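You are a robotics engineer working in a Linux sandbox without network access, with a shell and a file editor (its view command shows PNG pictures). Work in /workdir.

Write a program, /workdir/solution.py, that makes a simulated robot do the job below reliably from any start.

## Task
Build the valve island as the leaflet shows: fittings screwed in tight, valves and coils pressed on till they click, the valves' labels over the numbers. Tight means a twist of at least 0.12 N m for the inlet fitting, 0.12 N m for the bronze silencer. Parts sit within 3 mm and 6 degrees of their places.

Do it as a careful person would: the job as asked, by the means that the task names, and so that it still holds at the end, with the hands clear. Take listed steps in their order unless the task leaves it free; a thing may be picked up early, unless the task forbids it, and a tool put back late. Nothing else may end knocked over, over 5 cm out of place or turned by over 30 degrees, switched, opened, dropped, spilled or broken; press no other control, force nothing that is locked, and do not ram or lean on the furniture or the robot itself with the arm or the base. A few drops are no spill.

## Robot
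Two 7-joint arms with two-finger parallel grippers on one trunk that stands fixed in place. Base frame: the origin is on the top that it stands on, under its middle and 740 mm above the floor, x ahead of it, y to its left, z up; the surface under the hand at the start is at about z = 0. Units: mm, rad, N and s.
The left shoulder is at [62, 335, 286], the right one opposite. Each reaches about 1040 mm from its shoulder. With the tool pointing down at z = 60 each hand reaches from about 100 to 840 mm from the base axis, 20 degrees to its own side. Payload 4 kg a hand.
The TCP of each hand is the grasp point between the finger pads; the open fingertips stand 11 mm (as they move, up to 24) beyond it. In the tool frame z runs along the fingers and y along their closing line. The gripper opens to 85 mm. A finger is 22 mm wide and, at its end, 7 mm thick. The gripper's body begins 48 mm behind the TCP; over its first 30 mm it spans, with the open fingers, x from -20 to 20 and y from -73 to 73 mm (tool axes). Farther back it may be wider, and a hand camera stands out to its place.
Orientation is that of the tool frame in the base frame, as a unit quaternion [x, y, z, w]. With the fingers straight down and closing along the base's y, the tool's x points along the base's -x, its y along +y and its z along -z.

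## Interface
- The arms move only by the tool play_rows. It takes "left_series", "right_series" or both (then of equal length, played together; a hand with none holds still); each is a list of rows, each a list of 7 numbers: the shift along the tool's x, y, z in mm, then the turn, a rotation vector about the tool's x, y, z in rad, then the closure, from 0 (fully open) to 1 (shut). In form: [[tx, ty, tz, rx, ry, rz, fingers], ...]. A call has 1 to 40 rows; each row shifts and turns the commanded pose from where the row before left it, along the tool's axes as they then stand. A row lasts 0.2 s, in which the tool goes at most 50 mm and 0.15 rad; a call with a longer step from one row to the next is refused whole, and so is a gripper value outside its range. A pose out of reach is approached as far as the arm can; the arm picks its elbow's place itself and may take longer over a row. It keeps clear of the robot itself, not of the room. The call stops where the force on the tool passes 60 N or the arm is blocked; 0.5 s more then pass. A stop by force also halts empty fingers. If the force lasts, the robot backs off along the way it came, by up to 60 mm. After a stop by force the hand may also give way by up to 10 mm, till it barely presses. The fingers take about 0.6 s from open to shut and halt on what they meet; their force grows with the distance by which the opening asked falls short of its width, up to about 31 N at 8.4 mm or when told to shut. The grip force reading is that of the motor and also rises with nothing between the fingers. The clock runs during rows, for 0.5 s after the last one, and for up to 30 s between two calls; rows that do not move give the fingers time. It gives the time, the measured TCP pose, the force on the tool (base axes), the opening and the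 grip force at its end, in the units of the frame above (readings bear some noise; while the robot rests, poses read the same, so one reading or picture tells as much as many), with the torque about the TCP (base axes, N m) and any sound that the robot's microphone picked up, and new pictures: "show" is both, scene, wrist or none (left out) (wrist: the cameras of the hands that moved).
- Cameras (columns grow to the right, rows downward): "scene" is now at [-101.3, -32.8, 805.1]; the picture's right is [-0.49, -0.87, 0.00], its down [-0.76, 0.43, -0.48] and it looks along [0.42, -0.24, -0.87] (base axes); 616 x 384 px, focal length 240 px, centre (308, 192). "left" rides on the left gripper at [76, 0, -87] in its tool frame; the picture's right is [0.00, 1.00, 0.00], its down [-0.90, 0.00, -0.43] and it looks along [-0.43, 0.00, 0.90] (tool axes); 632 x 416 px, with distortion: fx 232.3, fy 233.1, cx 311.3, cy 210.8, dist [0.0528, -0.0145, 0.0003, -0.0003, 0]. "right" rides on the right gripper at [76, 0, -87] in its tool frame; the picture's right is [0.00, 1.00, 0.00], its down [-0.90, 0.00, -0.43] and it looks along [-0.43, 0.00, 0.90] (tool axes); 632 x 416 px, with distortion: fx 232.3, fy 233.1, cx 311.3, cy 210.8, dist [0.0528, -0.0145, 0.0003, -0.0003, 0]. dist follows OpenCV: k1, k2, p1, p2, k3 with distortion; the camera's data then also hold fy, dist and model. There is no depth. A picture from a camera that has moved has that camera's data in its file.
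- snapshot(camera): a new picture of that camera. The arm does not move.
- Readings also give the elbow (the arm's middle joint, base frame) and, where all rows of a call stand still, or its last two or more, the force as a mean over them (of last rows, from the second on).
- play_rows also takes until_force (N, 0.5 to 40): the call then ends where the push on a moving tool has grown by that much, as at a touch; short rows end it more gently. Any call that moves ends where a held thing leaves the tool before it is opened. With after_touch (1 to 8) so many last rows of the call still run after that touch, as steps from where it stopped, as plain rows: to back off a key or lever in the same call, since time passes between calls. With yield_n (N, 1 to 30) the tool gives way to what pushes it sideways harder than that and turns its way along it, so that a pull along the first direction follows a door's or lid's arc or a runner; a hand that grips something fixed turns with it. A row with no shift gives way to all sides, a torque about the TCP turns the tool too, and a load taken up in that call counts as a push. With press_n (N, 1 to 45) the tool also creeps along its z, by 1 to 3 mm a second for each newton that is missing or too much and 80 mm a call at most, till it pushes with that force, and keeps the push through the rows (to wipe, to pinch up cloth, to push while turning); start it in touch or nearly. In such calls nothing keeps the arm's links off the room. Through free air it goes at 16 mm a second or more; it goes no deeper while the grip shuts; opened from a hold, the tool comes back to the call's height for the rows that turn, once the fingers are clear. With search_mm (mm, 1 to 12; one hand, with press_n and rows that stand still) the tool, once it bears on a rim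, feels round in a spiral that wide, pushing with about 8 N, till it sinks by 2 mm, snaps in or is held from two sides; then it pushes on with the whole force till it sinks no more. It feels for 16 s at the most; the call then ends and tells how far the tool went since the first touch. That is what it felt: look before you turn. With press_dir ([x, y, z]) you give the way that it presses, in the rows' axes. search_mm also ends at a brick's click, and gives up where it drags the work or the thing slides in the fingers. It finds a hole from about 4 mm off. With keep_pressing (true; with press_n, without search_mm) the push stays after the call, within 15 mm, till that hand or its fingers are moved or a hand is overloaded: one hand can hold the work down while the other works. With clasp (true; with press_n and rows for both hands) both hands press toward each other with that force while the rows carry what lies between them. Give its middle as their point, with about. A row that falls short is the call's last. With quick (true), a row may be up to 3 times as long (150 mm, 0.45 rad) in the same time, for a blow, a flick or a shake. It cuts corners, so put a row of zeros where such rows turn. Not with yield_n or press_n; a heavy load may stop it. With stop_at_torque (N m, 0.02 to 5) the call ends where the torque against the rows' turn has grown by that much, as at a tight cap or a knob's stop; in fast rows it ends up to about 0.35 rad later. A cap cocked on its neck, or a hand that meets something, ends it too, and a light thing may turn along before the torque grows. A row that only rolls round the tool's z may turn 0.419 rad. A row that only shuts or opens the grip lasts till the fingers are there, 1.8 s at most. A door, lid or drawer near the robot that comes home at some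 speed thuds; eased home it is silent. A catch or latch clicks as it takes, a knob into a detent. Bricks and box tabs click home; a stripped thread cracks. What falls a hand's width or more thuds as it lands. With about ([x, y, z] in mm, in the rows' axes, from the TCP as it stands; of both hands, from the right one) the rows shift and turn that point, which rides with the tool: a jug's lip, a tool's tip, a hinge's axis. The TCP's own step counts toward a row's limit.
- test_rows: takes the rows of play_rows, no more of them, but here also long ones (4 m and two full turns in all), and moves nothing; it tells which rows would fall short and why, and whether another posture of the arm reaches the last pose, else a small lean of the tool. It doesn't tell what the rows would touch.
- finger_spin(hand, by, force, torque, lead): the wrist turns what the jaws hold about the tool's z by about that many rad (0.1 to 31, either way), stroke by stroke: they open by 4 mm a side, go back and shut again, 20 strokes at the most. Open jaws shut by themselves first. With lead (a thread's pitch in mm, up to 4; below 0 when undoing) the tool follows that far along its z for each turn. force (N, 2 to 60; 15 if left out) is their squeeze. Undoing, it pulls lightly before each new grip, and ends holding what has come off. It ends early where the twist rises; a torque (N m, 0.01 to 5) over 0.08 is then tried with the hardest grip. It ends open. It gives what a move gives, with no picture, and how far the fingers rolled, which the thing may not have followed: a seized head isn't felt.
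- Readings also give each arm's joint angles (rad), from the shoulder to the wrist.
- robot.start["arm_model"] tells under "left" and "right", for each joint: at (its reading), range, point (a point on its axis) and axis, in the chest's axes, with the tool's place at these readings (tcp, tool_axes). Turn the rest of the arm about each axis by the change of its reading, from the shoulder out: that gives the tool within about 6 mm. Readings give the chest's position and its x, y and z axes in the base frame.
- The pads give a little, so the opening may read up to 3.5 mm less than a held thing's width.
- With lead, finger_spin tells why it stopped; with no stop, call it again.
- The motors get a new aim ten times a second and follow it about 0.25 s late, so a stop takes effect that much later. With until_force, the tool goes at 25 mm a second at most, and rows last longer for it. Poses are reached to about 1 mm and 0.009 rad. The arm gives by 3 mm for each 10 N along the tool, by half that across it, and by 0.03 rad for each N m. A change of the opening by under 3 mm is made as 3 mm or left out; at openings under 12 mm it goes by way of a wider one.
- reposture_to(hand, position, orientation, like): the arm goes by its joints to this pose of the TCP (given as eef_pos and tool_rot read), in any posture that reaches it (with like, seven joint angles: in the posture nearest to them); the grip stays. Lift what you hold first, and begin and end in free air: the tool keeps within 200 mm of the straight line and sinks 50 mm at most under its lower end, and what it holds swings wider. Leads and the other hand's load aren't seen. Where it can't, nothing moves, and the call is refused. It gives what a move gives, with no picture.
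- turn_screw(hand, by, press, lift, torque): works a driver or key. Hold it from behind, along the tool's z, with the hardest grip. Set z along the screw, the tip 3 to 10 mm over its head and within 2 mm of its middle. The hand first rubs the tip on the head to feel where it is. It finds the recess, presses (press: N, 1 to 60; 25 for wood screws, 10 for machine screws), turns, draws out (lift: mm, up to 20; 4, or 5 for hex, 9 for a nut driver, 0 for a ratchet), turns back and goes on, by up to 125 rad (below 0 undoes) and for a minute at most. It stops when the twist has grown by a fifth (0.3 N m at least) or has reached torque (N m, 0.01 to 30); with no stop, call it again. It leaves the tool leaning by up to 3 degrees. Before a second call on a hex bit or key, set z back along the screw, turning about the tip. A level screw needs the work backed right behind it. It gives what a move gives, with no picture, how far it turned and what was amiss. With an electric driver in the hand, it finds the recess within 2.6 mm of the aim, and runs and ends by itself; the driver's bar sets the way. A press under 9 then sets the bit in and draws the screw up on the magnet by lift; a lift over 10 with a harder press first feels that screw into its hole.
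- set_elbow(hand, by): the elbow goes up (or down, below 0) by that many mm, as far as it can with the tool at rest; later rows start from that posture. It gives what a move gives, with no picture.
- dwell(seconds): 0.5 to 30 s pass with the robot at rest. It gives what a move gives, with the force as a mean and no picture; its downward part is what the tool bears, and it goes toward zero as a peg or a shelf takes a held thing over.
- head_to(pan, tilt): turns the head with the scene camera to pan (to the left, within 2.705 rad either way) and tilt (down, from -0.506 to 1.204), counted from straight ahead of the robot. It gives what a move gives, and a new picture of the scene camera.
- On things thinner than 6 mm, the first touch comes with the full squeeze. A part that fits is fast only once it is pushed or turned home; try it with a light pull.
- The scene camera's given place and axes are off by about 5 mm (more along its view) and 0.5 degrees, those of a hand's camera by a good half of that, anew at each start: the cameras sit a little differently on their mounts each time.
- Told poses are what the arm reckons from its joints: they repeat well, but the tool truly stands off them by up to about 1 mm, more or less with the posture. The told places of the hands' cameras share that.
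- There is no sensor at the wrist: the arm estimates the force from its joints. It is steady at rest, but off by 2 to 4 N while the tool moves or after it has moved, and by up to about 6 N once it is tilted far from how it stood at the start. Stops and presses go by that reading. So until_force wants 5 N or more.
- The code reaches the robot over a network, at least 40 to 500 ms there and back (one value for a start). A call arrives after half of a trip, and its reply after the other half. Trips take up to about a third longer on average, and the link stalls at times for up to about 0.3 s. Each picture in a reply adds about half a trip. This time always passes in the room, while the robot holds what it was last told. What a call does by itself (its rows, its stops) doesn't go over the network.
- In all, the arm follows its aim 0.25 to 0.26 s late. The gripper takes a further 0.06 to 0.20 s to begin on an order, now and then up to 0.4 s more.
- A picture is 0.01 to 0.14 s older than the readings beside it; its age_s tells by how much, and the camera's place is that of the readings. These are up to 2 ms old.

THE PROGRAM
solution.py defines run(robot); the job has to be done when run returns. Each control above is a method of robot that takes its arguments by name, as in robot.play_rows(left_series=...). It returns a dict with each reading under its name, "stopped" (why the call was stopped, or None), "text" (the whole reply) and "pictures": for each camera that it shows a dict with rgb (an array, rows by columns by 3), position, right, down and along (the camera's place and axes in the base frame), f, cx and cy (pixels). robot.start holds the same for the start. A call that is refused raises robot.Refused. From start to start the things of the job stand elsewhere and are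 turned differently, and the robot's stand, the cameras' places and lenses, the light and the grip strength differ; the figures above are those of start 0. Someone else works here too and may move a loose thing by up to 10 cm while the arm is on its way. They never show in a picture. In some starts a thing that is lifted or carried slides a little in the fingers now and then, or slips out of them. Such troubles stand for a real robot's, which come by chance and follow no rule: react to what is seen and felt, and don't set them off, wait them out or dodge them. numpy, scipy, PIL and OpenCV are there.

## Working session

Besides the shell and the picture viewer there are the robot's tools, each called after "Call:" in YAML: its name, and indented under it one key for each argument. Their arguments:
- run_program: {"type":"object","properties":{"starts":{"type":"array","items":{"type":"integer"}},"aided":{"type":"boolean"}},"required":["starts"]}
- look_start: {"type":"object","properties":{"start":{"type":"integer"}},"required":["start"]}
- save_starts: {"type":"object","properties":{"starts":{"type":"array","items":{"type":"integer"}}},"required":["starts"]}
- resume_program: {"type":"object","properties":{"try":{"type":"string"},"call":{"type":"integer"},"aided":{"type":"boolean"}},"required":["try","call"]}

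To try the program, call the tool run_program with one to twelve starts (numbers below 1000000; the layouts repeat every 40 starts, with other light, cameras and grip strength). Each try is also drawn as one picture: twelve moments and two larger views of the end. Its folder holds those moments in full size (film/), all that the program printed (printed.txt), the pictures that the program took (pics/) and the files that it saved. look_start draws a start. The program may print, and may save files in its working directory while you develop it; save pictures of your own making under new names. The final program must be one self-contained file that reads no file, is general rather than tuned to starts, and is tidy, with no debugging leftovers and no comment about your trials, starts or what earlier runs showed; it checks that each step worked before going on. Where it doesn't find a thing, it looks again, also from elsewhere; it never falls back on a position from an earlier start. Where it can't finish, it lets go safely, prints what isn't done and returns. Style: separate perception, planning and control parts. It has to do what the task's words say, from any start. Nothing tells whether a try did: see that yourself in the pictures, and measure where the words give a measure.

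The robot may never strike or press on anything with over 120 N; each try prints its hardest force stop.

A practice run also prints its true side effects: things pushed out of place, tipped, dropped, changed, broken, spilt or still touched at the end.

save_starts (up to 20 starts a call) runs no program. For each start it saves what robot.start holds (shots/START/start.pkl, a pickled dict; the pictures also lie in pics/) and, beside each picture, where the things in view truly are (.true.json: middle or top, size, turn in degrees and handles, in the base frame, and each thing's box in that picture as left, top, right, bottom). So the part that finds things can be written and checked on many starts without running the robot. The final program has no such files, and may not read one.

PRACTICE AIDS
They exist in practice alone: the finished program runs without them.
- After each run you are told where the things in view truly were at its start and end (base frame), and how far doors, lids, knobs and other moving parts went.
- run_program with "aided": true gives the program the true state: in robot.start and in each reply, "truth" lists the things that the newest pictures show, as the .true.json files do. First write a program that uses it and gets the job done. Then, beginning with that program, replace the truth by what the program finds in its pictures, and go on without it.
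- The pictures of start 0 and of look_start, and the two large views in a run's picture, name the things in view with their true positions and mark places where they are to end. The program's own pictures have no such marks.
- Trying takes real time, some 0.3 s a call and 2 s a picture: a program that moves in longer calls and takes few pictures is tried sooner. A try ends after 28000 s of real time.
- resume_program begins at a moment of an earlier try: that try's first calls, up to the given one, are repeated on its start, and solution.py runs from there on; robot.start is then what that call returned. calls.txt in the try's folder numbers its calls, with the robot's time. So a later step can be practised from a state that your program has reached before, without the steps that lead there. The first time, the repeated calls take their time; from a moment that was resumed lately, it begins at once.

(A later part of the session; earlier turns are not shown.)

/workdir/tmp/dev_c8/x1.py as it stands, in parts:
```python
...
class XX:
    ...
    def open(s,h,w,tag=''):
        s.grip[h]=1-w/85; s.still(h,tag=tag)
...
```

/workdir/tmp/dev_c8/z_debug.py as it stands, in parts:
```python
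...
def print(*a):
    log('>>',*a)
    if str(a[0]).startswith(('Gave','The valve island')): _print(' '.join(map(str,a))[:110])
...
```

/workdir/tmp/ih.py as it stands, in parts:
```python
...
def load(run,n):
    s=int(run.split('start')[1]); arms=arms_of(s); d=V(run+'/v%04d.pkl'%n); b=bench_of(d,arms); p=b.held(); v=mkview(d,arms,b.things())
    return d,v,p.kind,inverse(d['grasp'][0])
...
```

View /workdir/runs/028_start96/film.png

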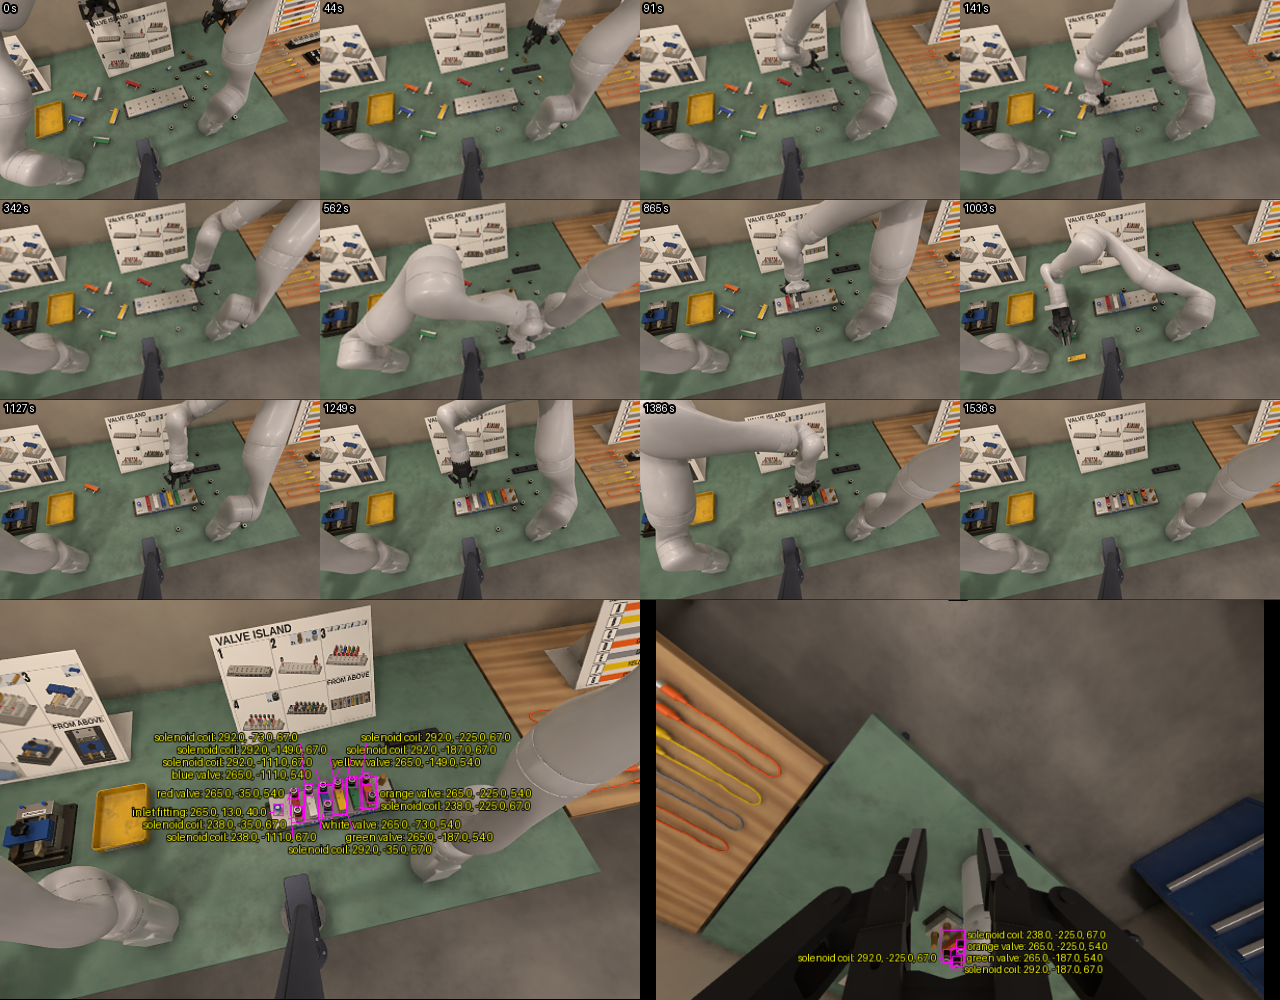

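```bash
cd /workdir && grep -n -m1 'TAKE' runs/028_start74/log.txt; awk '/TAKE/{f=1} f{print; n++} n>130{exit}' runs/028_start74/log.txt | cut -c1-170 | grep -vE ' (play|repo) ' | head -120
```

```text
57:TAKE inlet fitting [451.4 -83.4  11.5] z[-0.99, -0.15, 0.0] x-81 left tool [417.5 -88.7  27.4] z[0.7, 0.11, -0.71] x9 w 23 16 -> upright [ 428.8 -372.9    4. ] label inf cpu 29
TAKE inlet fitting [451.4 -83.4  11.5] z[-0.99, -0.15, 0.0] x-81 left tool [417.5 -88.7  27.4] z[0.7, 0.11, -0.71] x9 w 23 16 -> upright [ 428.8 -372.9    4. ] label inf 
  63 view l [368.1 -96.  182.5] cpu 29
  70 view l [ 428.1 -248.1  106.9] cpu 32
    in hand [0.1 0.  0.5] tip 0 paint 0.68 edge 0.50 share 1.00
    found [] doubted [('coil', [429.0, -326.0])]
    place off [ 0.9 -2.2  0. ]
  72 view l [ 427.7 -248.1  107.5] cpu 36
    in hand [-0.  0. -0.] tip 0 paint 0.68 edge 0.51 share 1.00
    found [] doubted [('coil', [429.0, -326.0])]
    place off [ 0.8 -2.   0. ]
  74 view l [ 427.8 -248.1  107.6] cpu 39
    in hand [0. 0. 0.] tip 0 paint 0.68 edge 0.51 share 1.00
    found [] doubted [('coil', [429.0, -326.0])]
    place off [ 0.9 -2.2  0. ]
  76 view l [ 427.8 -248.1  107.6] cpu 43
    in hand [-0.  0. -0.] tip 0 paint 0.68 edge 0.52 share 1.00
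    found [] doubted [('coil', [429.0, -326.0])]
    place off [ 0.9 -2.2  0. ]
>> Setback: no place was found for the inlet fitting
  79 view l [ 428.1 -247.8  107.6] cpu 46
    in hand [0. 0. 0.] tip 0 paint 0.68 edge 0.52 share 1.00
    found [] doubted [('coil', [429.0, -326.0])]
    place off [ 0.9 -2.7  0. ]
  81 view l [ 428.1 -247.7  107.1] cpu 50
    in hand [0. 0. 0.] tip 0 paint 0.68 edge 0.51 share 1.00
    found [] doubted [('coil', [429.0, -326.0])]
    place off [ 0.9 -1.7  0. ]
  83 view l [ 428.1 -247.7  107.1] cpu 53
    in hand [0.  0.1 0. ] tip 0 paint 0.69 edge 0.52 share 1.00
    found [] doubted [('coil', [429.0, -326.0])]
    place off [ 0.9 -1.7  0. ]
  85 view l [ 428.1 -247.6  107.1] cpu 57
    in hand [-0.  0. -0.] tip 0 paint 0.69 edge 0.52 share 1.00
    found [] doubted [('coil', [429.0, -326.0])]
    place off [ 1.  -1.6  0. ]
>> Setback: no place was found for the inlet fitting
  88 view l [ 427.6 -247.9  107.6] cpu 59
    in hand [ 0. -0.  0.] tip 0 paint 0.68 edge 0.52 share 1.00
    found [] doubted [('coil', [429.0, -326.0])]
    place off [ 0.8 -2.1  0. ]
  90 view l [ 427.5 -247.8  107.4] cpu 62
    in hand [0. 0. 0.] tip 0 paint 0.68 edge 0.52 share 1.00
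    found [] doubted [('coil', [429.0, -326.0])]
    place off [ 0.8 -1.7  0. ]
  92 view l [ 427.4 -247.8  107.4] cpu 64
    in hand [ 0. -0.  0.] tip 0 paint 0.68 edge 0.52 share 1.00
    found [] doubted [('coil', [429.0, -326.0])]
    place off [ 0.7 -1.6  0. ]
  94 view l [ 427.5 -247.8  107.4] cpu 67
    in hand [-0. -0. -0.] tip 0 paint 0.69 edge 0.52 share 1.00
    found [] doubted [('coil', [429.0, -326.0])]
    place off [ 0.8 -1.6  0. ]
>> Setback: no place was found for the inlet fitting
  97 view l [ 427.5 -247.7  108. ] cpu 71
    in hand [ 0. -0.  0.] tip 0 paint 0.67 edge 0.52 share 1.00
    found [] doubted [('coil', [429.0, -326.0])]
    place off [ 0.6 -1.9  0. ]
  99 view l [ 427.5 -247.7  107.8] cpu 74
    in hand [-0. -0. -0.] tip 0 paint 0.68 edge 0.53 share 1.00
    found [] doubted [('coil', [429.0, -326.0])]
    place off [ 0.7 -2.   0. ]
  101 view l [ 427.6 -247.7  107.8] cpu 78
    in hand [ 0. -0.  0.] tip 0 paint 0.68 edge 0.52 share 1.00
    found [] doubted [('coil', [429.0, -326.0])]
    place off [ 0.8 -2.   0. ]
  103 view l [ 427.5 -247.7  107.8] cpu 81
    in hand [ 0. -0.  0.] tip 0 paint 0.68 edge 0.51 share 1.00
    found [] doubted [('coil', [429.0, -326.0])]
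    place off [ 0.7 -2.   0. ]
>> Setback: no place was found for the inlet fitting
  106 view l [ 427.9 -248.3  107.5] cpu 83
    in hand [-0. -0. -0.] tip 0 paint 0.68 edge 0.51 share 1.00
    found [] doubted [('coil', [429.0, -326.0])]
    place off [ 0.8 -2.1  0. ]
  108 view l [ 427.9 -248.2  107.4] cpu 86
    in hand [ 0. -0.  0.] tip 0 paint 0.68 edge 0.51 share 1.00
    found [] doubted [('coil', [429.0, -326.0])]
    place off [ 0.8 -1.7  0. ]
  110 view l [ 427.8 -248.2  107.4] cpu 88
    in hand [-0. -0. -0.] tip 0 paint 0.68 edge 0.51 share 1.00
    found [] doubted [('coil', [429.0, -326.0])]
    place off [ 0.7 -1.8  0. ]
  112 view l [ 427.7 -248.2  107.4] cpu 91
    in hand [0. 0. 0.] tip 0 paint 0.68 edge 0.51 share 1.00
    found [] doubted [('coil', [429.0, -326.0])]
    place off [ 0.7 -1.7  0. ]
>> Setback: no place was found for the inlet fitting
  115 view l [ 427.6 -247.9  107.6] cpu 95
    in hand [0. 0. 0.] tip 0 paint 0.67 edge 0.50 share 1.00
    found [] doubted [('coil', [429.0, -326.0])]
```

```bash
cd /workdir && for s in 160 70; do echo == $s; grep -n -B14 -m1 'no place was found for' runs/028_start$s/log.txt | cut -c1-170; done; echo == 75; grep -n -B8 -A8 -m1 'no place was found to look' runs/028_start75/log.txt | cut -c1-200;  grep -n -B32 -A25 -m1 'did not click' runs/028_start75/log.txt | cut -c1-200
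```

```text
== 160
353-    in hand [-0.1 -0.3 -0.4] tip -0 paint 0.69 edge 0.43 share 0.98
354-    place off [0.9 0.7 0. ]
355-  295 888 repo r [ 238.8 -473.7  121.9] w 22.8 F [-0.7, -0.6, -0.7]
356-  296 view r [ 281.  -541.7  206.8] cpu 121
357-    in hand [-0.3 -0.1 -1. ] tip -0 paint 0.72 edge 0.49 share 0.98
358-    place off [1.  0.7 0. ]
359-  297 891 repo r [ 238.5 -473.5  120.7] w 22.8 F [-0.9, -1.0, -1.4]
360-  298 view r [ 280.7 -541.5  205.6] cpu 122
361-    in hand [-0.   0.1 -0.1] tip -0 paint 0.73 edge 0.47 share 0.98
362-    place off [0.9 0.8 0. ]
363-  299 893 repo r [ 238.6 -473.5  120.9] w 22.8 F [-1.0, -0.7, -1.2]
364-  300 view r [ 280.8 -541.5  205.8] cpu 124
365-    in hand [-0.  0. -0.] tip -0 paint 0.73 edge 0.49 share 0.98
366-    place off [0.9 0.9 0. ]
367:>> Setback: no place was found for the silencer
== 70
184-    in hand [-0.3 -0.1 -1.3] tip -0 paint 0.72 edge 0.35 share 1.00
185-    place off [ 2.  -1.5  0. ]
186-  160 568 repo r [238.9  28.2 120.9] w 22.8 F [0.7, 0.3, -0.7]
187-  161 view r [274.7 -35.7 204.6] cpu 61
188-    in hand [-0.  -0.1 -0. ] tip -0 paint 0.72 edge 0.39 share 1.00
189-    place off [ 1.7 -1.7  0. ]
190-  162 571 repo r [238.9  28.4 121.1] w 22.8 F [0.4, 0.4, -0.4]
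191-  163 view r [274.7 -35.5 204.8] cpu 62
192-    in hand [-0.  0. -0.] tip -0 paint 0.71 edge 0.35 share 1.00
193-    place off [ 1.7 -1.6  0. ]
194-  164 573 repo r [238.9  28.4 121.1] w 22.8 F [0.6, 0.5, -0.5]
195-  165 view r [274.7 -35.5 204.8] cpu 63
196-    in hand [ 0. -0.  0.] tip -0 paint 0.72 edge 0.36 share 1.00
197-    place off [ 1.7 -1.6  0. ]
198:>> Setback: no place was found for the silencer
== 75
386-    place off [0. 0. 0.]
387-PUT blue valve [  35. -155.    0.] z[0.0, 0.0, 1.0] x-60 tool [  63.5 -168.6   50.4] z[-0.71, -0.41, -0.57] x30 None
388-  328 1078 play l [  63.8 -168.7  103.4] w 8.8 F [3.3, -3.1, -1.2]
389-  329 1079 play l [  63.8 -169.2   64.7] w 8.8 F [2.2, -2.7, -0.8]
390-  330 1081 play l [  63.1 -169.1   50.9] w 8.8 F [1.3, -2.4, 2.9] {'until_force': 7}
391-  331 1082 play l [  63.1 -169.2   50.9] w 15.5 F [1.5, -2.9, -0.4]
392-  332 1084 play l [ 110.4 -142.5   86.8] w 15.5 F [2.2, -2.5, -0.4]
393-  333 view l [214.  -78.9  76. ] cpu 127
394:>> Setback: no place was found to look from
395-  335 1087 play l [ 145.3 -121.9  115.3] w 15.5 F [0.6, -1.7, -0.1]
396-  336 view l [248.9 -58.2 104.5] cpu 130
397->> Setback: no place was found to look from
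398-  338 view l [248.9 -58.3 104.4] cpu 132
399-TAKE blue valve [  30.4 -157.7    0. ] z[0.0, 0.0, 1.0] x-59 left tool [  30.4 -157.7   39.3] z[0.0, 0.0, -1.0] x121 w 20 16 -> seat [ 265.6 -110.1   30. ] label 0.0 cpu 133
400-  340 1093 play l [ 144.9 -122.   114.8] w 35.5 F [0.6, -1.8, -0.3]
401-  341 1094 play l [ 145.1 -121.9  155.4] w 36.0 F [2.3, -0.9, 0.0]
402-  342 1104 repo l [  30.  -158.3  104.4] w 35.5 F [0.0, -0.6, -0.4]
547-  466 1331 repo l [371.4 135.9 261. ] w 35.5 F [-2.4, -1.6, -0.6]
548-  467 1333 play l [371.  135.7 100.6] w 35.5 F [1.0, -2.6, 0.9]
549-  468 view l [470.  122.  170.7] cpu 172
550-  469 1336 play l [367.  137.4  84.3] w 35.5 F [2.0, -1.5, 0.9]
551-  470 1339 play l [354.5 139.6  37.5] w 35.5 F [0.1, -1.9, 0.8] {'until_force': 7}
552-  471 1340 play l [354.6 139.7  37.7] w 20.0 F [0.3, -1.9, 0.8]
553-  472 1342 play l [354.5 139.8 103.3] w 20.0 F [1.0, -3.0, 0.0]
554-  473 1343 play l [354.5 139.6 142.9] w 20.0 F [0.2, -3.5, -0.2]
555-  474 1346 repo l [ 272.  -186.8  132.5] w 20.0 F [0.0, -3.2, -1.2]
556-  475 view l [ 372.1 -183.9  202.2] cpu 174
557-    in hand [-1.5  0.2  2.2] tip -0 paint 0.80 edge 0.60 share 1.00
558-    place off [-1.3 -0.5  0. ]
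559-PUT green valve [ 264.6 -186.6   30. ] z[0.0, 0.0, 1.0] x-0 tool [ 272.6 -186.4   69.4] z[-0.26, 0.0, -0.97] x-0 green valve at station 5
560-  476 1349 play l [ 272.9 -186.8  121.9] w 20.0 F [0.3, -2.2, -0.4]
561-  477 1350 play l [ 273.1 -186.5   89.3] w 20.0 F [-0.2, -2.3, 0.4]
562-  478 1352 play l [ 273.4 -186.7   74.6] w 20.0 F [-0.5, -1.1, 1.1] {'until_force': 7} stopped in row 6 (left hand): the force on the tool changed by as much as was asked; the commanded pose now l
563-  479 1354 play l [ 273.2 -186.8   74.6] w 20.0 F [-0.5, -1.3, 1.2] {'until_force': 7} stopped in row 2 (left hand): the force on the tool changed by as much as was asked; the commanded pose now l
564-  480 1356 play l [ 273.4 -187.1   74.5] w 20.0 F [-3.6, 7.3, 26.7] {'press_n': 27}
565-  481 1358 play l [ 273.4 -186.6   74.5] w 20.0 F [-3.1, 0.5, 25.4] {'press_n': 27}
566-  482 1361 play l [ 274.  -190.1   74.6] w 20.0 F [-2.4, 6.8, 26.3] {'press_n': 27}
567-  483 1365 play l [ 274.1 -188.7   74.7] w 20.0 F [-1.8, -7.6, 26.6] {'press_n': 27}
568-  484 1371 play l [ 274.4 -194.3   74.4] w 20.0 F [-1.0, 7.0, 26.7] {'press_n': 27}
569-  485 1375 play l [ 274.5 -193.6   74.5] w 20.0 F [-5.7, -5.1, 25.0] {'press_n': 27}
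570-  486 1379 play l [ 274.2 -193.2   74.5] w 20.0 F [7.1, -6.2, 26.0] {'press_n': 27}
571-  487 1382 play l [ 274.2 -193.6   74.3] w 20.0 F [-1.1, -1.7, 34.4] {'press_n': 34}
572-  488 1384 play l [ 274.5 -192.8   74.4] w 20.0 F [-0.8, -7.9, 33.5] {'press_n': 34}
573-  489 1387 play l [ 274.7 -193.7   74. ] w 20.0 F [-1.7, 3.4, 33.4] {'press_n': 34}
574-  490 1392 play l [ 274.3 -192.2   74.3] w 20.0 F [-0.2, -13.0, 32.7] {'press_n': 34}
575-  491 1397 play l [ 274.6 -194.1   74. ] w 20.0 F [-2.0, 9.2, 33.3] {'press_n': 34}
576-  492 1401 play l [ 275.1 -193.5   74. ] w 20.0 F [-8.0, -1.3, 33.8] {'press_n': 34}
577-  493 1405 play l [ 274.7 -193.2   74. ] w 20.0 F [4.8, -2.0, 34.7] {'press_n': 34}
578-  494 1408 play l [ 270.9 -187.3   72.7] w 20.0 F [-2.0, -3.8, 3.1] {'press_n': 3}
579:>> Setback: the green valve did not click
580-  495 1409 play l [ 272.7 -185.8  127.7] w 20.0 F [-2.1, -1.6, -0.8]
581-  496 1410 repo l [ 274.3 -185.9  134.4] w 20.0 F [-1.3, -2.1, -1.4]
582-  497 view l [ 374.1 -183.   204.5] cpu 177
583-    in hand [ 0.6  0.1 -1. ] tip 0 paint 0.79 edge 0.55 share 1.00
584-    place off [-1.1 -0.4  0. ]
585-PUT green valve [ 264.8 -186.5   30. ] z[0.0, 0.0, 1.0] x-0 tool [ 272.  -186.2   68.6] z[-0.26, 0.0, -0.97] x-0 green valve at station 5
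586-  498 1413 play l [ 272.5 -186.7  121. ] w 20.0 F [0.1, -1.5, -0.2]
587-  499 1414 play l [ 271.8 -186.    89.1] w 20.0 F [-1.0, -1.6, -0.3]
588-  500 1417 play l [ 270.9 -186.7   73.2] w 20.0 F [-2.0, -2.7, -1.4] {'until_force': 7} stopped in row 6 (left hand): the force on the tool changed by as much as was asked; the commanded pose now 
589-  501 1418 play l [ 271.  -186.4   73.7] w 20.0 F [-2.1, -1.9, -0.6] {'until_force': 7} stopped in row 2 (left hand): the force on the tool changed by as much as was asked; the commanded pose now 
590-  502 1420 play l [ 271.  -187.4   66.6] w 20.0 F [-5.1, 6.2, 25.2] {'press_n': 27} {'heard': 'snap'}
591-  503 1422 play l [ 270.9 -187.3   66.6] w 20.0 F [-2.3, -2.0, 3.0] {'press_n': 3}
592-  504 1423 play l [ 271.  -187.3   66.6] w 27.2 F [0.3, -1.5, -0.5]
593-  505 1424 play l [ 289.4 -186.5  128.3] w 27.2 F [-1.1, -2.8, -0.2]
594-  506 view l [ 389.6 -184.   198. ] cpu 178
595->> The green valve at station 5 is fitted.
596-TAKE orange valve [233.7 222.8  10. ] z[0.01, 1.0, 0.0] x-0 left tool [208.1 276.9  24. ] z[-0.01, -0.82, -0.57] x-90 w 9 16 -> upright [  95. -125.    0.] label 2.5 cpu 181
597-  508 1429 play l [ 289.2 -186.5  127.9] w 24.0 F [-1.2, -2.6, -0.1]
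598-  509 1432 repo l [329.8 139.6 179.8] w 24.0 F [0.3, -2.3, -0.6]
599-  510 1436 repo l [208.5 329.7 101.2] w 24.0 F [-0.5, -3.3, -0.1]
600-  511 1437 play l [208.8 330.1  61. ] w 24.0 F [0.0, -2.1, 1.7]
601-  512 view l [212.2 361.4 178.9] cpu 181
602-  513 1440 play l [208.5 316.5  51.3] w 24.0 F [0.6, -1.8, 2.4]
603-  514 1443 play l [208.4 277.   23.8] w 24.0 F [-1.5, -1.4, 3.0] {'until_force': 7}
604-  515 1444 play l [208.5 277.3  23.9] w 8.8 F [-1.4, -1.4, 3.0]
```

```bash
cd /workdir; cat tmp/sub.py; awk 'length>120{print FILENAME": "FNR": "length}' dev/p*.py
```

```text
def sub(p,a,b):
    import glob
    p=glob.glob('/workdir/dev/%s*.py'%p)[0]
    s=open(p).read(); assert s.count(a)==1,(p,s.count(a),a); open(p,'w').write(s.replace(a,b))
dev/p3_view.py: 267: 124
dev/p3_view.py: 362: 130
dev/p5_plan.py: 214: 121
dev/p5_plan.py: 491: 123
dev/p5_plan.py: 497: 125
dev/p5_plan.py: 501: 126
dev/p6_control.py: 137: 122
dev/p7_job.py: 136: 125
dev/p7_job.py: 252: 124
dev/p7_job.py: 370: 129
dev/p7_job.py: 375: 123
```

```bash
cd /workdir && cat > tmp/sil.py <<'E'
import pickle,glob,sys,numpy as np
for d in sys.argv[1:]:
    out=[]
    fs=sorted(glob.glob(d+'/v*.pkl'))[::-1]
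    for f in fs[:60]:
        t=pickle.load(open(f,'rb'))['truth'] or []
        s=[x for x in t if 'silencer' in str(x.get('name'))]
        if len(s)==2: out=[(x.get('middle'),x.get('turn')) for x in s]; break
    print(d,f[-9:],out)
E
python3 tmp/sil.py runs/028_*; grep -h 'fing' runs/028_start96/log.txt | cut -c1-260
```

```text
runs/028_start156 v0370.pkl []
runs/028_start160 v0799.pkl [(None, None), (None, None)]
runs/028_start69 v0416.pkl [(None, None), (None, None)]
runs/028_start70 v0458.pkl [(None, None), (None, None)]
runs/028_start71 v0702.pkl [(None, None), (None, None)]
runs/028_start72 v0635.pkl [(None, None), (None, None)]
runs/028_start73 v0502.pkl [(None, None), (None, None)]
runs/028_start74 v0681.pkl [(None, None), (None, None)]
runs/028_start75 v0547.pkl [(None, None), (None, None)]
runs/028_start77 v0425.pkl [(None, None), (None, None)]
runs/028_start78 v0553.pkl []
runs/028_start96 v0272.pkl []
  66 207 fing r [264.9  12.9  57.5] w 34.5 F [0.8, -1.1, -0.7] {'torque': 0.2} {'fingers rolled': 17.802, 'strokes': 6} -2.866
  67 256 fing r [264.9  13.1  56.4] w 34.5 F [-0.3, -1.1, -0.4] {'torque': 0.2} the twist at the wrist rose to the torque asked for {'fingers rolled': 6.964, 'strokes': 5} -0.51
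  113 413 fing r [ 289.8 -272.6   56.9] w 34.5 F [-0.2, -0.6, -0.5] {'torque': 0.2} {'fingers rolled': 17.977, 'strokes': 6} -2.466
  114 462 fing r [ 289.6 -272.3   55.3] w 34.5 F [0.0, -1.0, 0.0] {'torque': 0.2} the twist at the wrist rose to the torque asked for {'fingers rolled': 7.034, 'strokes': 5} -0.826
  181 640 fing l [ 240.  -272.8   60.3] w 34.5 F [-0.5, 1.2, 2.8] {'torque': 0.2} {'fingers rolled': 14.312, 'strokes': 6} 2.695
  182 703 fing l [ 239.9 -272.9   59.3] w 34.5 F [-1.0, -0.1, 2.2] {'torque': 0.2} the twist at the wrist rose to the torque asked for {'fingers rolled': 10.28, 'strokes': 6} 0.141
```

```bash
cd /workdir && python3 - <<'E'
import pickle
t=pickle.load(open('runs/028_start160/v0799.pkl','rb'))['truth']
for x in t[:3]+[x for x in t if 'silen' in str(x)]: print(x)
E
```

```text
{'name': 'red valve', 'centre': [265.0, -235.0, 54.0], 'size': [20.0, 82.0, 47.0], 'yaw': -90.0, 'tilt': 0, 'foot_top_z': [30.0, 77.0]}
{'name': 'white valve', 'centre': [265.0, -273.0, 54.0], 'size': [20.0, 82.0, 47.0], 'yaw': -90.0, 'tilt': 0, 'foot_top_z': [30.0, 77.0]}
{'name': 'blue valve', 'centre': [265.0, -311.0, 54.0], 'size': [20.0, 82.0, 47.0], 'yaw': -90.0, 'tilt': 0, 'foot_top_z': [30.0, 77.0]}
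{'name': 'bronze silencer', 'centre': [290.0, -473.0, 44.0], 'size': [23.0, 23.0, 44.0], 'yaw': -107.0, 'tilt': 0, 'foot_top_z': [22.0, 66.0]}
{'name': 'bronze silencer', 'centre': [240.0, -473.0, 44.0], 'size': [23.0, 23.0, 44.0], 'yaw': 144.0, 'tilt': 0, 'foot_top_z': [22.0, 66.0]}
```

```bash
cd /workdir && cat > tmp/sil.py <<'E'
import pickle,glob,sys,numpy as np
for d in sys.argv[1:]:
    out={}
    fs=sorted(glob.glob(d+'/v*.pkl'))[::-1]
    for f in fs:
        t=pickle.load(open(f,'rb'))['truth'] or []
        s=[x for x in t if 'silencer' in str(x.get('name'))]
        if len(s)==2: out=[(x['centre'],x['tilt']) for x in s]; break
    print(d,f[-9:],out)
E
python3 tmp/sil.py runs/028_*; for d in runs/028_*; do grep ' fing ' $d/log.txt | sed -E 's/.*fingers rolled.: ([-0-9.]+).*/\1/' | tr '\n' ' '; echo; done
```

```text
runs/028_start156 v0311.pkl [([240.0, -373.0, 44.0], 0), ([290.0, -373.0, 44.0], 0)]
runs/028_start160 v0799.pkl [([290.0, -473.0, 44.0], 0), ([240.0, -473.0, 44.0], 0)]
runs/028_start69 v0416.pkl [([240.0, -73.0, 44.0], 0), ([190.0, -73.0, 44.0], 0)]
runs/028_start70 v0458.pkl [([290.0, 27.0, 44.0], 0), ([240.0, 27.0, 44.0], 0)]
runs/028_start71 v0702.pkl [([290.0, -173.0, 44.0], 0), ([240.0, -173.0, 44.0], 0)]
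runs/028_start72 v0635.pkl [([290.0, 27.0, 44.0], 0), ([240.0, 27.0, 44.0], 0)]
runs/028_start73 v0502.pkl [([240.0, 27.0, 44.0], 0), ([290.0, 27.0, 44.0], 0)]
runs/028_start74 v0681.pkl [([240.0, -173.0, 44.0], 0), ([290.0, -173.0, 44.0], 0)]
runs/028_start75 v0547.pkl [([240.0, -273.0, 44.0], 0), ([290.0, -273.0, 44.0], 0)]
runs/028_start77 v0425.pkl [([240.0, -123.0, 44.0], 0), ([190.0, -123.0, 44.0], 0)]
runs/028_start78 v0465.pkl [([290.0, -73.0, 44.0], 0), ([240.0, -73.0, 44.0], 0)]
runs/028_start96 v0252.pkl [([240.0, -273.0, 44.0], 0), ([290.0, -273.0, 44.0], 0)]
15.708 9.652 16.93 7.871 15.184 9.652 
15.533 9.442 17.977 6.859 17.977 6.667 
14.137 10.559 15.01 9.652 13.614 11.013 
16.232 8.762 17.977 7.034 14.486 10.716 
16.581 8.308 13.963 10.559 15.533 6.301 0.035 0.035 2.862 -9.861 9.687 -16.232 16.232 0.017 
16.232 8.5 15.359 9.652 13.963 10.996 
13.09 12.078 14.835 10.105 16.93 7.854 
17.104 7.854 17.104 7.871 17.279 8.308 
16.232 8.151 16.232 8.482 16.581 8.308 
16.232 8.919 17.977 7.034 13.788 11.013 
14.661 10.105 14.137 10.542 16.93 7.854 
17.802 6.964 17.977 7.034 14.312 10.28 
```

```bash
cd /workdir && n=$(grep -n ' fing ' runs/028_start71/log.txt | sed -n 5p | cut -d: -f1); sed -n "$((n-22)),$((n+125))p" runs/028_start71/log.txt | cut -c1-235 | grep -v ' repo '
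```

```text
TAKE silencer [ 429.8 -372.7    4. ] z[0.0, 0.0, 1.0] x126 right tool [ 429.8 -372.7   39.2] z[0.0, 0.0, -1.0] x-120 w 23 16 -> seat [ 241. -173.   22.] label inf cpu 83
  190 644 play r [ 384.4 -294.    64.4] w 39.6 F [-3.7, 1.1, 0.5]
  191 647 play r [ 383.7 -294.7  394.9] w 39.6 F [-5.4, 1.7, -0.2]
  194 661 play r [ 429.5 -372.6  103.7] w 39.6 F [-0.9, 0.6, 1.5]
  195 view r [ 392.8 -437.3  192.7] cpu 84
  196 663 play r [ 428.9 -372.4   87.1] w 39.6 F [-0.9, 0.8, 1.7]
  197 666 play r [ 429.2 -372.5   39.2] w 39.6 F [-0.9, 0.8, 2.5] {'until_force': 7}
  198 667 play r [ 429.2 -372.5   39.4] w 22.8 F [-0.4, 1.3, 2.9]
  199 668 play r [ 429.9 -372.2  104.3] w 22.8 F [-1.2, 1.5, -1.4]
  201 view r [ 305.4 -209.3  211.6] cpu 85
    in hand [-0.1 -0.1 -0.2] tip -0 paint 0.72 edge 0.42 share 1.00
    place off [-1.5  0.7  0. ]
PUT silencer [ 239.5 -172.3   22. ] z[0.0, 0.0, 1.0] x90 tool [ 239.4 -172.3   57.2] z[0.0, -0.0, -1.0] x-30 silencer 2
  202 675 play r [ 239.3 -172.3  109.5] w 22.8 F [-0.6, 1.8, 0.2]
  203 676 play r [ 239.  -172.    78.8] w 22.8 F [-0.2, 0.6, 1.4]
  204 678 play r [ 239.1 -173.1   61.9] w 22.8 F [-0.8, 1.2, 2.5] {'until_force': 7} stopped in row 7 (right hand): the force on the tool changed by as much as was asked; the commanded pose now lies on the row's lin
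  205 680 play r [ 239.1 -173.1   61.9] w 22.8 F [-0.8, 1.4, 2.5] {'until_force': 7} stopped in row 2 (right hand): the force on the tool changed by as much as was asked; the commanded pose now lies on the row's lin
  206 681 play r [ 239.4 -172.1   61.8] w 30.4 F [-0.5, 1.1, 0.7]
  207 682 play r [ 239.4 -172.1   61.8] w 30.4 F [-0.4, 0.8, 0.4]
  208 745 fing r [ 240.1 -173.3   58.7] w 34.4 F [-0.8, 0.6, 0.5] {'torque': 0.2} {'fingers rolled': 15.533, 'strokes': 6} -3.03
  209 809 fing r [ 239.8 -173.5   57.4] w 34.4 F [-0.7, 0.8, 0.9] {'torque': 0.2} {'fingers rolled': 6.301, 'strokes': 7} -2.978
  210 843 fing r [ 239.8 -173.5   57.5] w 22.8 F [-0.7, 0.9, 1.2] {'torque': 0.2} the arm has no room for the strokes {'fingers rolled': 0.035, 'strokes': 5} -2.978
  211 877 fing r [ 239.8 -173.4   57.5] w 22.8 F [-0.9, 1.0, 1.1] {'torque': 0.2} the arm has no room for the strokes {'fingers rolled': 0.035, 'strokes': 5} -2.979
  212 879 play r [ 239.8 -173.4   57.5] w 30.4 F [-1.0, 1.0, 0.9]
  213 880 play r [ 239.9 -174.1  122.1] w 30.4 F [-1.2, 1.0, 0.2]
  214 view r [ 168.1 -151.8  210.4] cpu 87
TAKE silencer [ 240.5 -173.9   22. ] z[0.0, 0.0, 1.0] x161 left tool [ 240.5 -173.9   57.2] z[0.0, 0.0, -1.0] x0 w 23 16 -> seat [ 241. -173.   22.] label inf cpu 89
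  216 884 play l [-128.   600.8  359.5] w 38.8 F [0.8, -0.8, -0.3]
  220 901 play r [-128.1 -600.8  359.2] w 30.4 F [-0.4, 1.8, 2.1]
  225 915 play l [ 240.8 -173.5  122.4] w 38.8 F [1.0, -0.8, 0.1]
  226 view l [ 319.1 -174.2  207.9] cpu 89
  227 917 play l [ 240.7 -173.4  105.3] w 38.8 F [0.7, 0.1, 0.3]
  228 920 play l [ 240.6 -173.3   56.7] w 38.8 F [-0.7, -1.1, -0.5] {'until_force': 7}
  229 921 play l [ 240.8 -173.2   57.9] w 22.8 F [-0.7, 0.1, -0.1]
  230 922 play l [ 240.7 -173.3   56.8] w 30.4 F [-0.3, -1.3, -0.7]
  231 923 play l [ 240.7 -173.3   56.9] w 30.4 F [-0.1, -1.3, -0.7]
  232 941 fing l [ 240.4 -173.    56.3] w 34.4 F [1.1, -1.2, -0.2] {'torque': 0.2} the twist at the wrist rose to the torque asked for {'fingers rolled': 2.862, 'strokes': 3} 0.586
  233 986 fing l [ 240.1 -173.4   58.5] w 34.4 F [-1.2, 0.3, -1.6] {'torque': 0.4} {'fingers rolled': -9.861, 'strokes': 4} -2.251
  234 987 play l [ 240.5 -173.9  123.7] w 34.4 F [1.2, -0.1, -1.5]
  235 view l [259.4 -98.7 209.9] cpu 90
TAKE silencer [ 240.1 -175.5   22. ] z[0.0, 0.0, 1.0] x-171 left tool [ 240.1 -175.5   57.2] z[0.0, 0.0, -1.0] x60 w 23 16 -> seat [ 241. -173.   22.] label inf cpu 92
  237 990 play l [ 240.6 -174.1  123.8] w 39.2 F [1.6, -0.2, -1.2]
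  239 view l [ 280.3 -108.   207.6] cpu 92
  240 994 play l [ 239.  -176.   105.3] w 39.2 F [0.5, -0.7, -1.1]
  241 997 play l [ 239.2 -175.1   57.1] w 39.2 F [-0.3, -0.9, -1.1] {'until_force': 7}
  242 999 play l [ 239.2 -175.2   57.4] w 22.8 F [-0.5, -0.9, -0.5]
  243 1000 play l [ 239.2 -175.2   57.3] w 30.4 F [-0.3, -0.8, -1.2]
  244 1001 play l [ 239.2 -175.2   57.4] w 30.4 F [-0.4, -0.8, -1.0]
  245 1044 fing l [ 240.3 -173.4   55.4] w 34.4 F [0.6, -0.6, -0.5] {'torque': 0.2} the twist at the wrist rose to the torque asked for {'fingers rolled': 9.687, 'strokes': 5} 0.019
  246 1121 fing l [ 240.8 -173.5   59.2] w 34.4 F [1.0, -0.1, -1.1] {'torque': 0.4} {'fingers rolled': -16.232, 'strokes': 6} -2.889
  247 1122 play l [ 241.8 -172.6  124.6] w 34.4 F [1.6, -1.6, 0.2]
  248 view l [ 203.2 -104.8  210.3] cpu 93
TAKE silencer [ 242.7 -175.2   22. ] z[0.0, 0.0, 1.0] x-73 left tool [ 242.7 -175.2   57.2] z[0.0, 0.0, -1.0] x60 w 23 16 -> seat [ 241. -173.   22.] label inf cpu 94
  250 1125 play l [ 242.2 -172.8  124.3] w 39.2 F [1.6, -1.6, 0.5]
  252 view l [ 283.2 -107.5  207.9] cpu 94
  253 1129 play l [ 238.9 -176.   104.7] w 39.2 F [0.2, 0.8, 0.3]
  254 1133 play l [ 239.1 -176.4   57.3] w 39.2 F [0.5, -0.1, -0.2] {'until_force': 7}
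  255 1134 play l [ 238.8 -176.1   58.6] w 22.8 F [-1.0, 1.2, 0.2]
  256 1136 play l [ 239.2 -177.2  124.3] w 0.0 F [0.2, -0.9, 0.4] stopped in row 4 (left hand): the held thing left the tool; the commanded pose is now the measured one
>> Setback: the left hand fell short: stopped in row 4 (left hand): the held thing left the tool; the commanded pose is now the measured one
    forget silencer [ 239.2 -177.3  102.6]
  257 1138 play l [ 239.6 -176.4  123.5] w 16.0 F [0.2, -1.3, 0.2]
  258 view l [ 279.6 -108.9  208.8] cpu 95
SEARCH silencer
  261 1143 play l [ 227.9 -250.4  212. ] w 85.2 F [0.1, -0.9, 0.0]
  262 view l [ 267.9 -182.8  297.5] cpu 96
  264 view l [277.9  26.5 297.3] cpu 97
  266 view l [228.   26.1 297.7] cpu 99
  268 view l [374.3 288.8 297.6] cpu 100
  270 view l [ 195.7 -153.1  236. ] cpu 100
  271 1162 play l [ 138.  -250.4  300.5] w 85.2 F [0.2, -2.5, -0.5]
  274 1172 play l [ 94.6 489.  173. ] w 85.2 F [-1.4, -1.0, 2.3]
  275 view l [152.1 586.8 198.2] cpu 101
  279 view l [ 347.8 -243.4  298.7] cpu 102
  281 view l [ 218.4 -225.   297.8] cpu 103
  283 view l [320.5 -84.2 256. ] cpu 103
  285 view l [ 330.4 -227.8  222.3] cpu 104
    FALLEN silencer [ 265.9 -114.9   45. ] [('[ 241.1 -172.9   30. ] z[0.0, 0.0, 1.0] x17', 0.33)]
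SEARCH silencer
TAKE silencer [ 241.1 -172.9   30. ] z[0.0, 0.0, 1.0] x17 left tool [ 241.1 -172.9   65.2] z[0.0, 0.0, -1.0] x-60 w 23 16 -> seat [ 241. -173.   22.] label inf cpu 117
  286 1211 play l [ 279.2 -138.6  168.2] w 39.2 F [1.4, 0.7, -0.9]
  288 view l [ 279.2 -241.7  215.9] cpu 118
  289 1215 play l [ 240.3 -174.2  113.5] w 39.2 F [0.8, -0.5, -0.4]
  290 1219 play l [ 240.3 -174.1   65.3] w 39.2 F [0.7, -0.4, -1.0] {'until_force': 7}
  291 1220 play l [ 240.6 -174.    65.1] w 22.8 F [1.4, -0.6, -0.4]
  292 1221 play l [ 240.6 -174.    65. ] w 30.4 F [0.8, -0.7, -0.4]
  293 1222 play l [ 240.6 -174.    65. ] w 30.4 F [0.8, -0.6, -0.4]
  294 1286 fing l [ 240.3 -172.7   62.6] w 34.4 F [0.7, -0.9, -0.5] {'torque': 0.2} {'fingers rolled': 16.232, 'strokes': 6} 2.824
  295 1306 fing l [ 240.6 -172.2   62.5] w 33.6 F [0.8, -0.4, -1.2] {'torque': 0.2} the twist at the wrist rose to the torque asked for {'fingers rolled': 0.017, 'strokes': 2} 0.278
  296 1308 play l [ 240.  -172.4  127.4] w 33.6 F [0.3, -0.8, -1.7]
  297 view l [ 228.1 -250.1  213. ] cpu 118
>> The silencer 2 is fitted.
TAKE red valve [578.8 310.1  10. ] z[-0.98, 0.19, 0.0] x-101 left tool [536.8 344.8  28.8] z[0.41, -0.08, -0.91] x169 w 9 16 -> upright [325. 225.   0.] label 0.0 cpu 121
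  299 1312 play l [ 240.1 -172.6  127.4] w 25.6 F [0.0, -0.7, -1.4]
  302 1321 play l [509.2 350.6  87.5] w 25.6 F [0.3, -2.2, -1.4]
  303 view l [404.  372.1 132. ] cpu 121
  304 1323 play l [517.8 349.8  72.4] w 25.6 F [0.6, -2.1, -1.2]
  305 1326 play l [537.7 345.6  28.5] w 25.6 F [-0.3, -2.1, -0.8] {'until_force': 7}
  306 1327 play l [537.7 345.7  28.8] w 8.8 F [-0.4, -2.0, -0.4]
  307 1329 play l [536.8 346.3  93.5] w 8.8 F [-0.6, -1.5, -2.9]
  308 1332 play l [537.  346.5 334. ] w 8.8 F [0.2, -1.9, -3.0]
  310 view l [351.9 162.  220.1] cpu 123
    in hand [-0.3  0.  -0.7] tip 0 paint 0.81 edge 0.58 share 0.53
    place off [0. 0. 0.]
PUT red valve [325. 225.   0.] z[0.0, 0.0, 1.0] x180 tool [351.  207.   47.4] z[0.0, 0.91, -0.42] x90 None
  311 1338 play l [351.1 207.   99.7] w 8.8 F [2.0, 0.3, -1.9]
  312 1340 play l [350.9 207.3  61.1] w 8.8 F [1.2, 0.7, -1.3]
  313 1341 play l [351.  207.   46.3] w 8.8 F [0.9, 0.5, 2.6] {'until_force': 7}
  314 1343 play l [351.  207.   46.2] w 8.8 F [1.0, 0.4, 0.8] {'until_force': 7} stopped in row 4 (left hand): the force on the tool changed by as much as was asked; the commanded pose now lies on the row's line
  315 1344 play l [350.9 207.1  46.2] w 16.0 F [1.0, 0.6, 0.1]
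  316 1345 play l [351.1 148.1  74.5] w 16.0 F [-0.1, 0.5, -1.0]
  317 view l [351.7 104.  182. ] cpu 124
  319 1349 play l [351.2 149.4 234.1] w 16.0 F [2.4, 0.0, 0.0]
  321 1357 play l [360.1 222.9  99.2] w 85.2 F [-0.4, -0.1, -0.9]
  322 view l [449.8 273.7 152.8] cpu 126
TAKE red valve [320.7 225.1   0. ] z[0.0, 0.0, 1.0] x-0 left tool [326.6 225.1  38.3] z[-0.26, 0.0, -0.97] x-0 w 20 16 -> seat [265.6  65.1  30. ] label 1.0 cpu 127
  324 1361 play l [360.1 222.9  99.1] w 36.4 F [-0.4, 0.0, -1.0]
```

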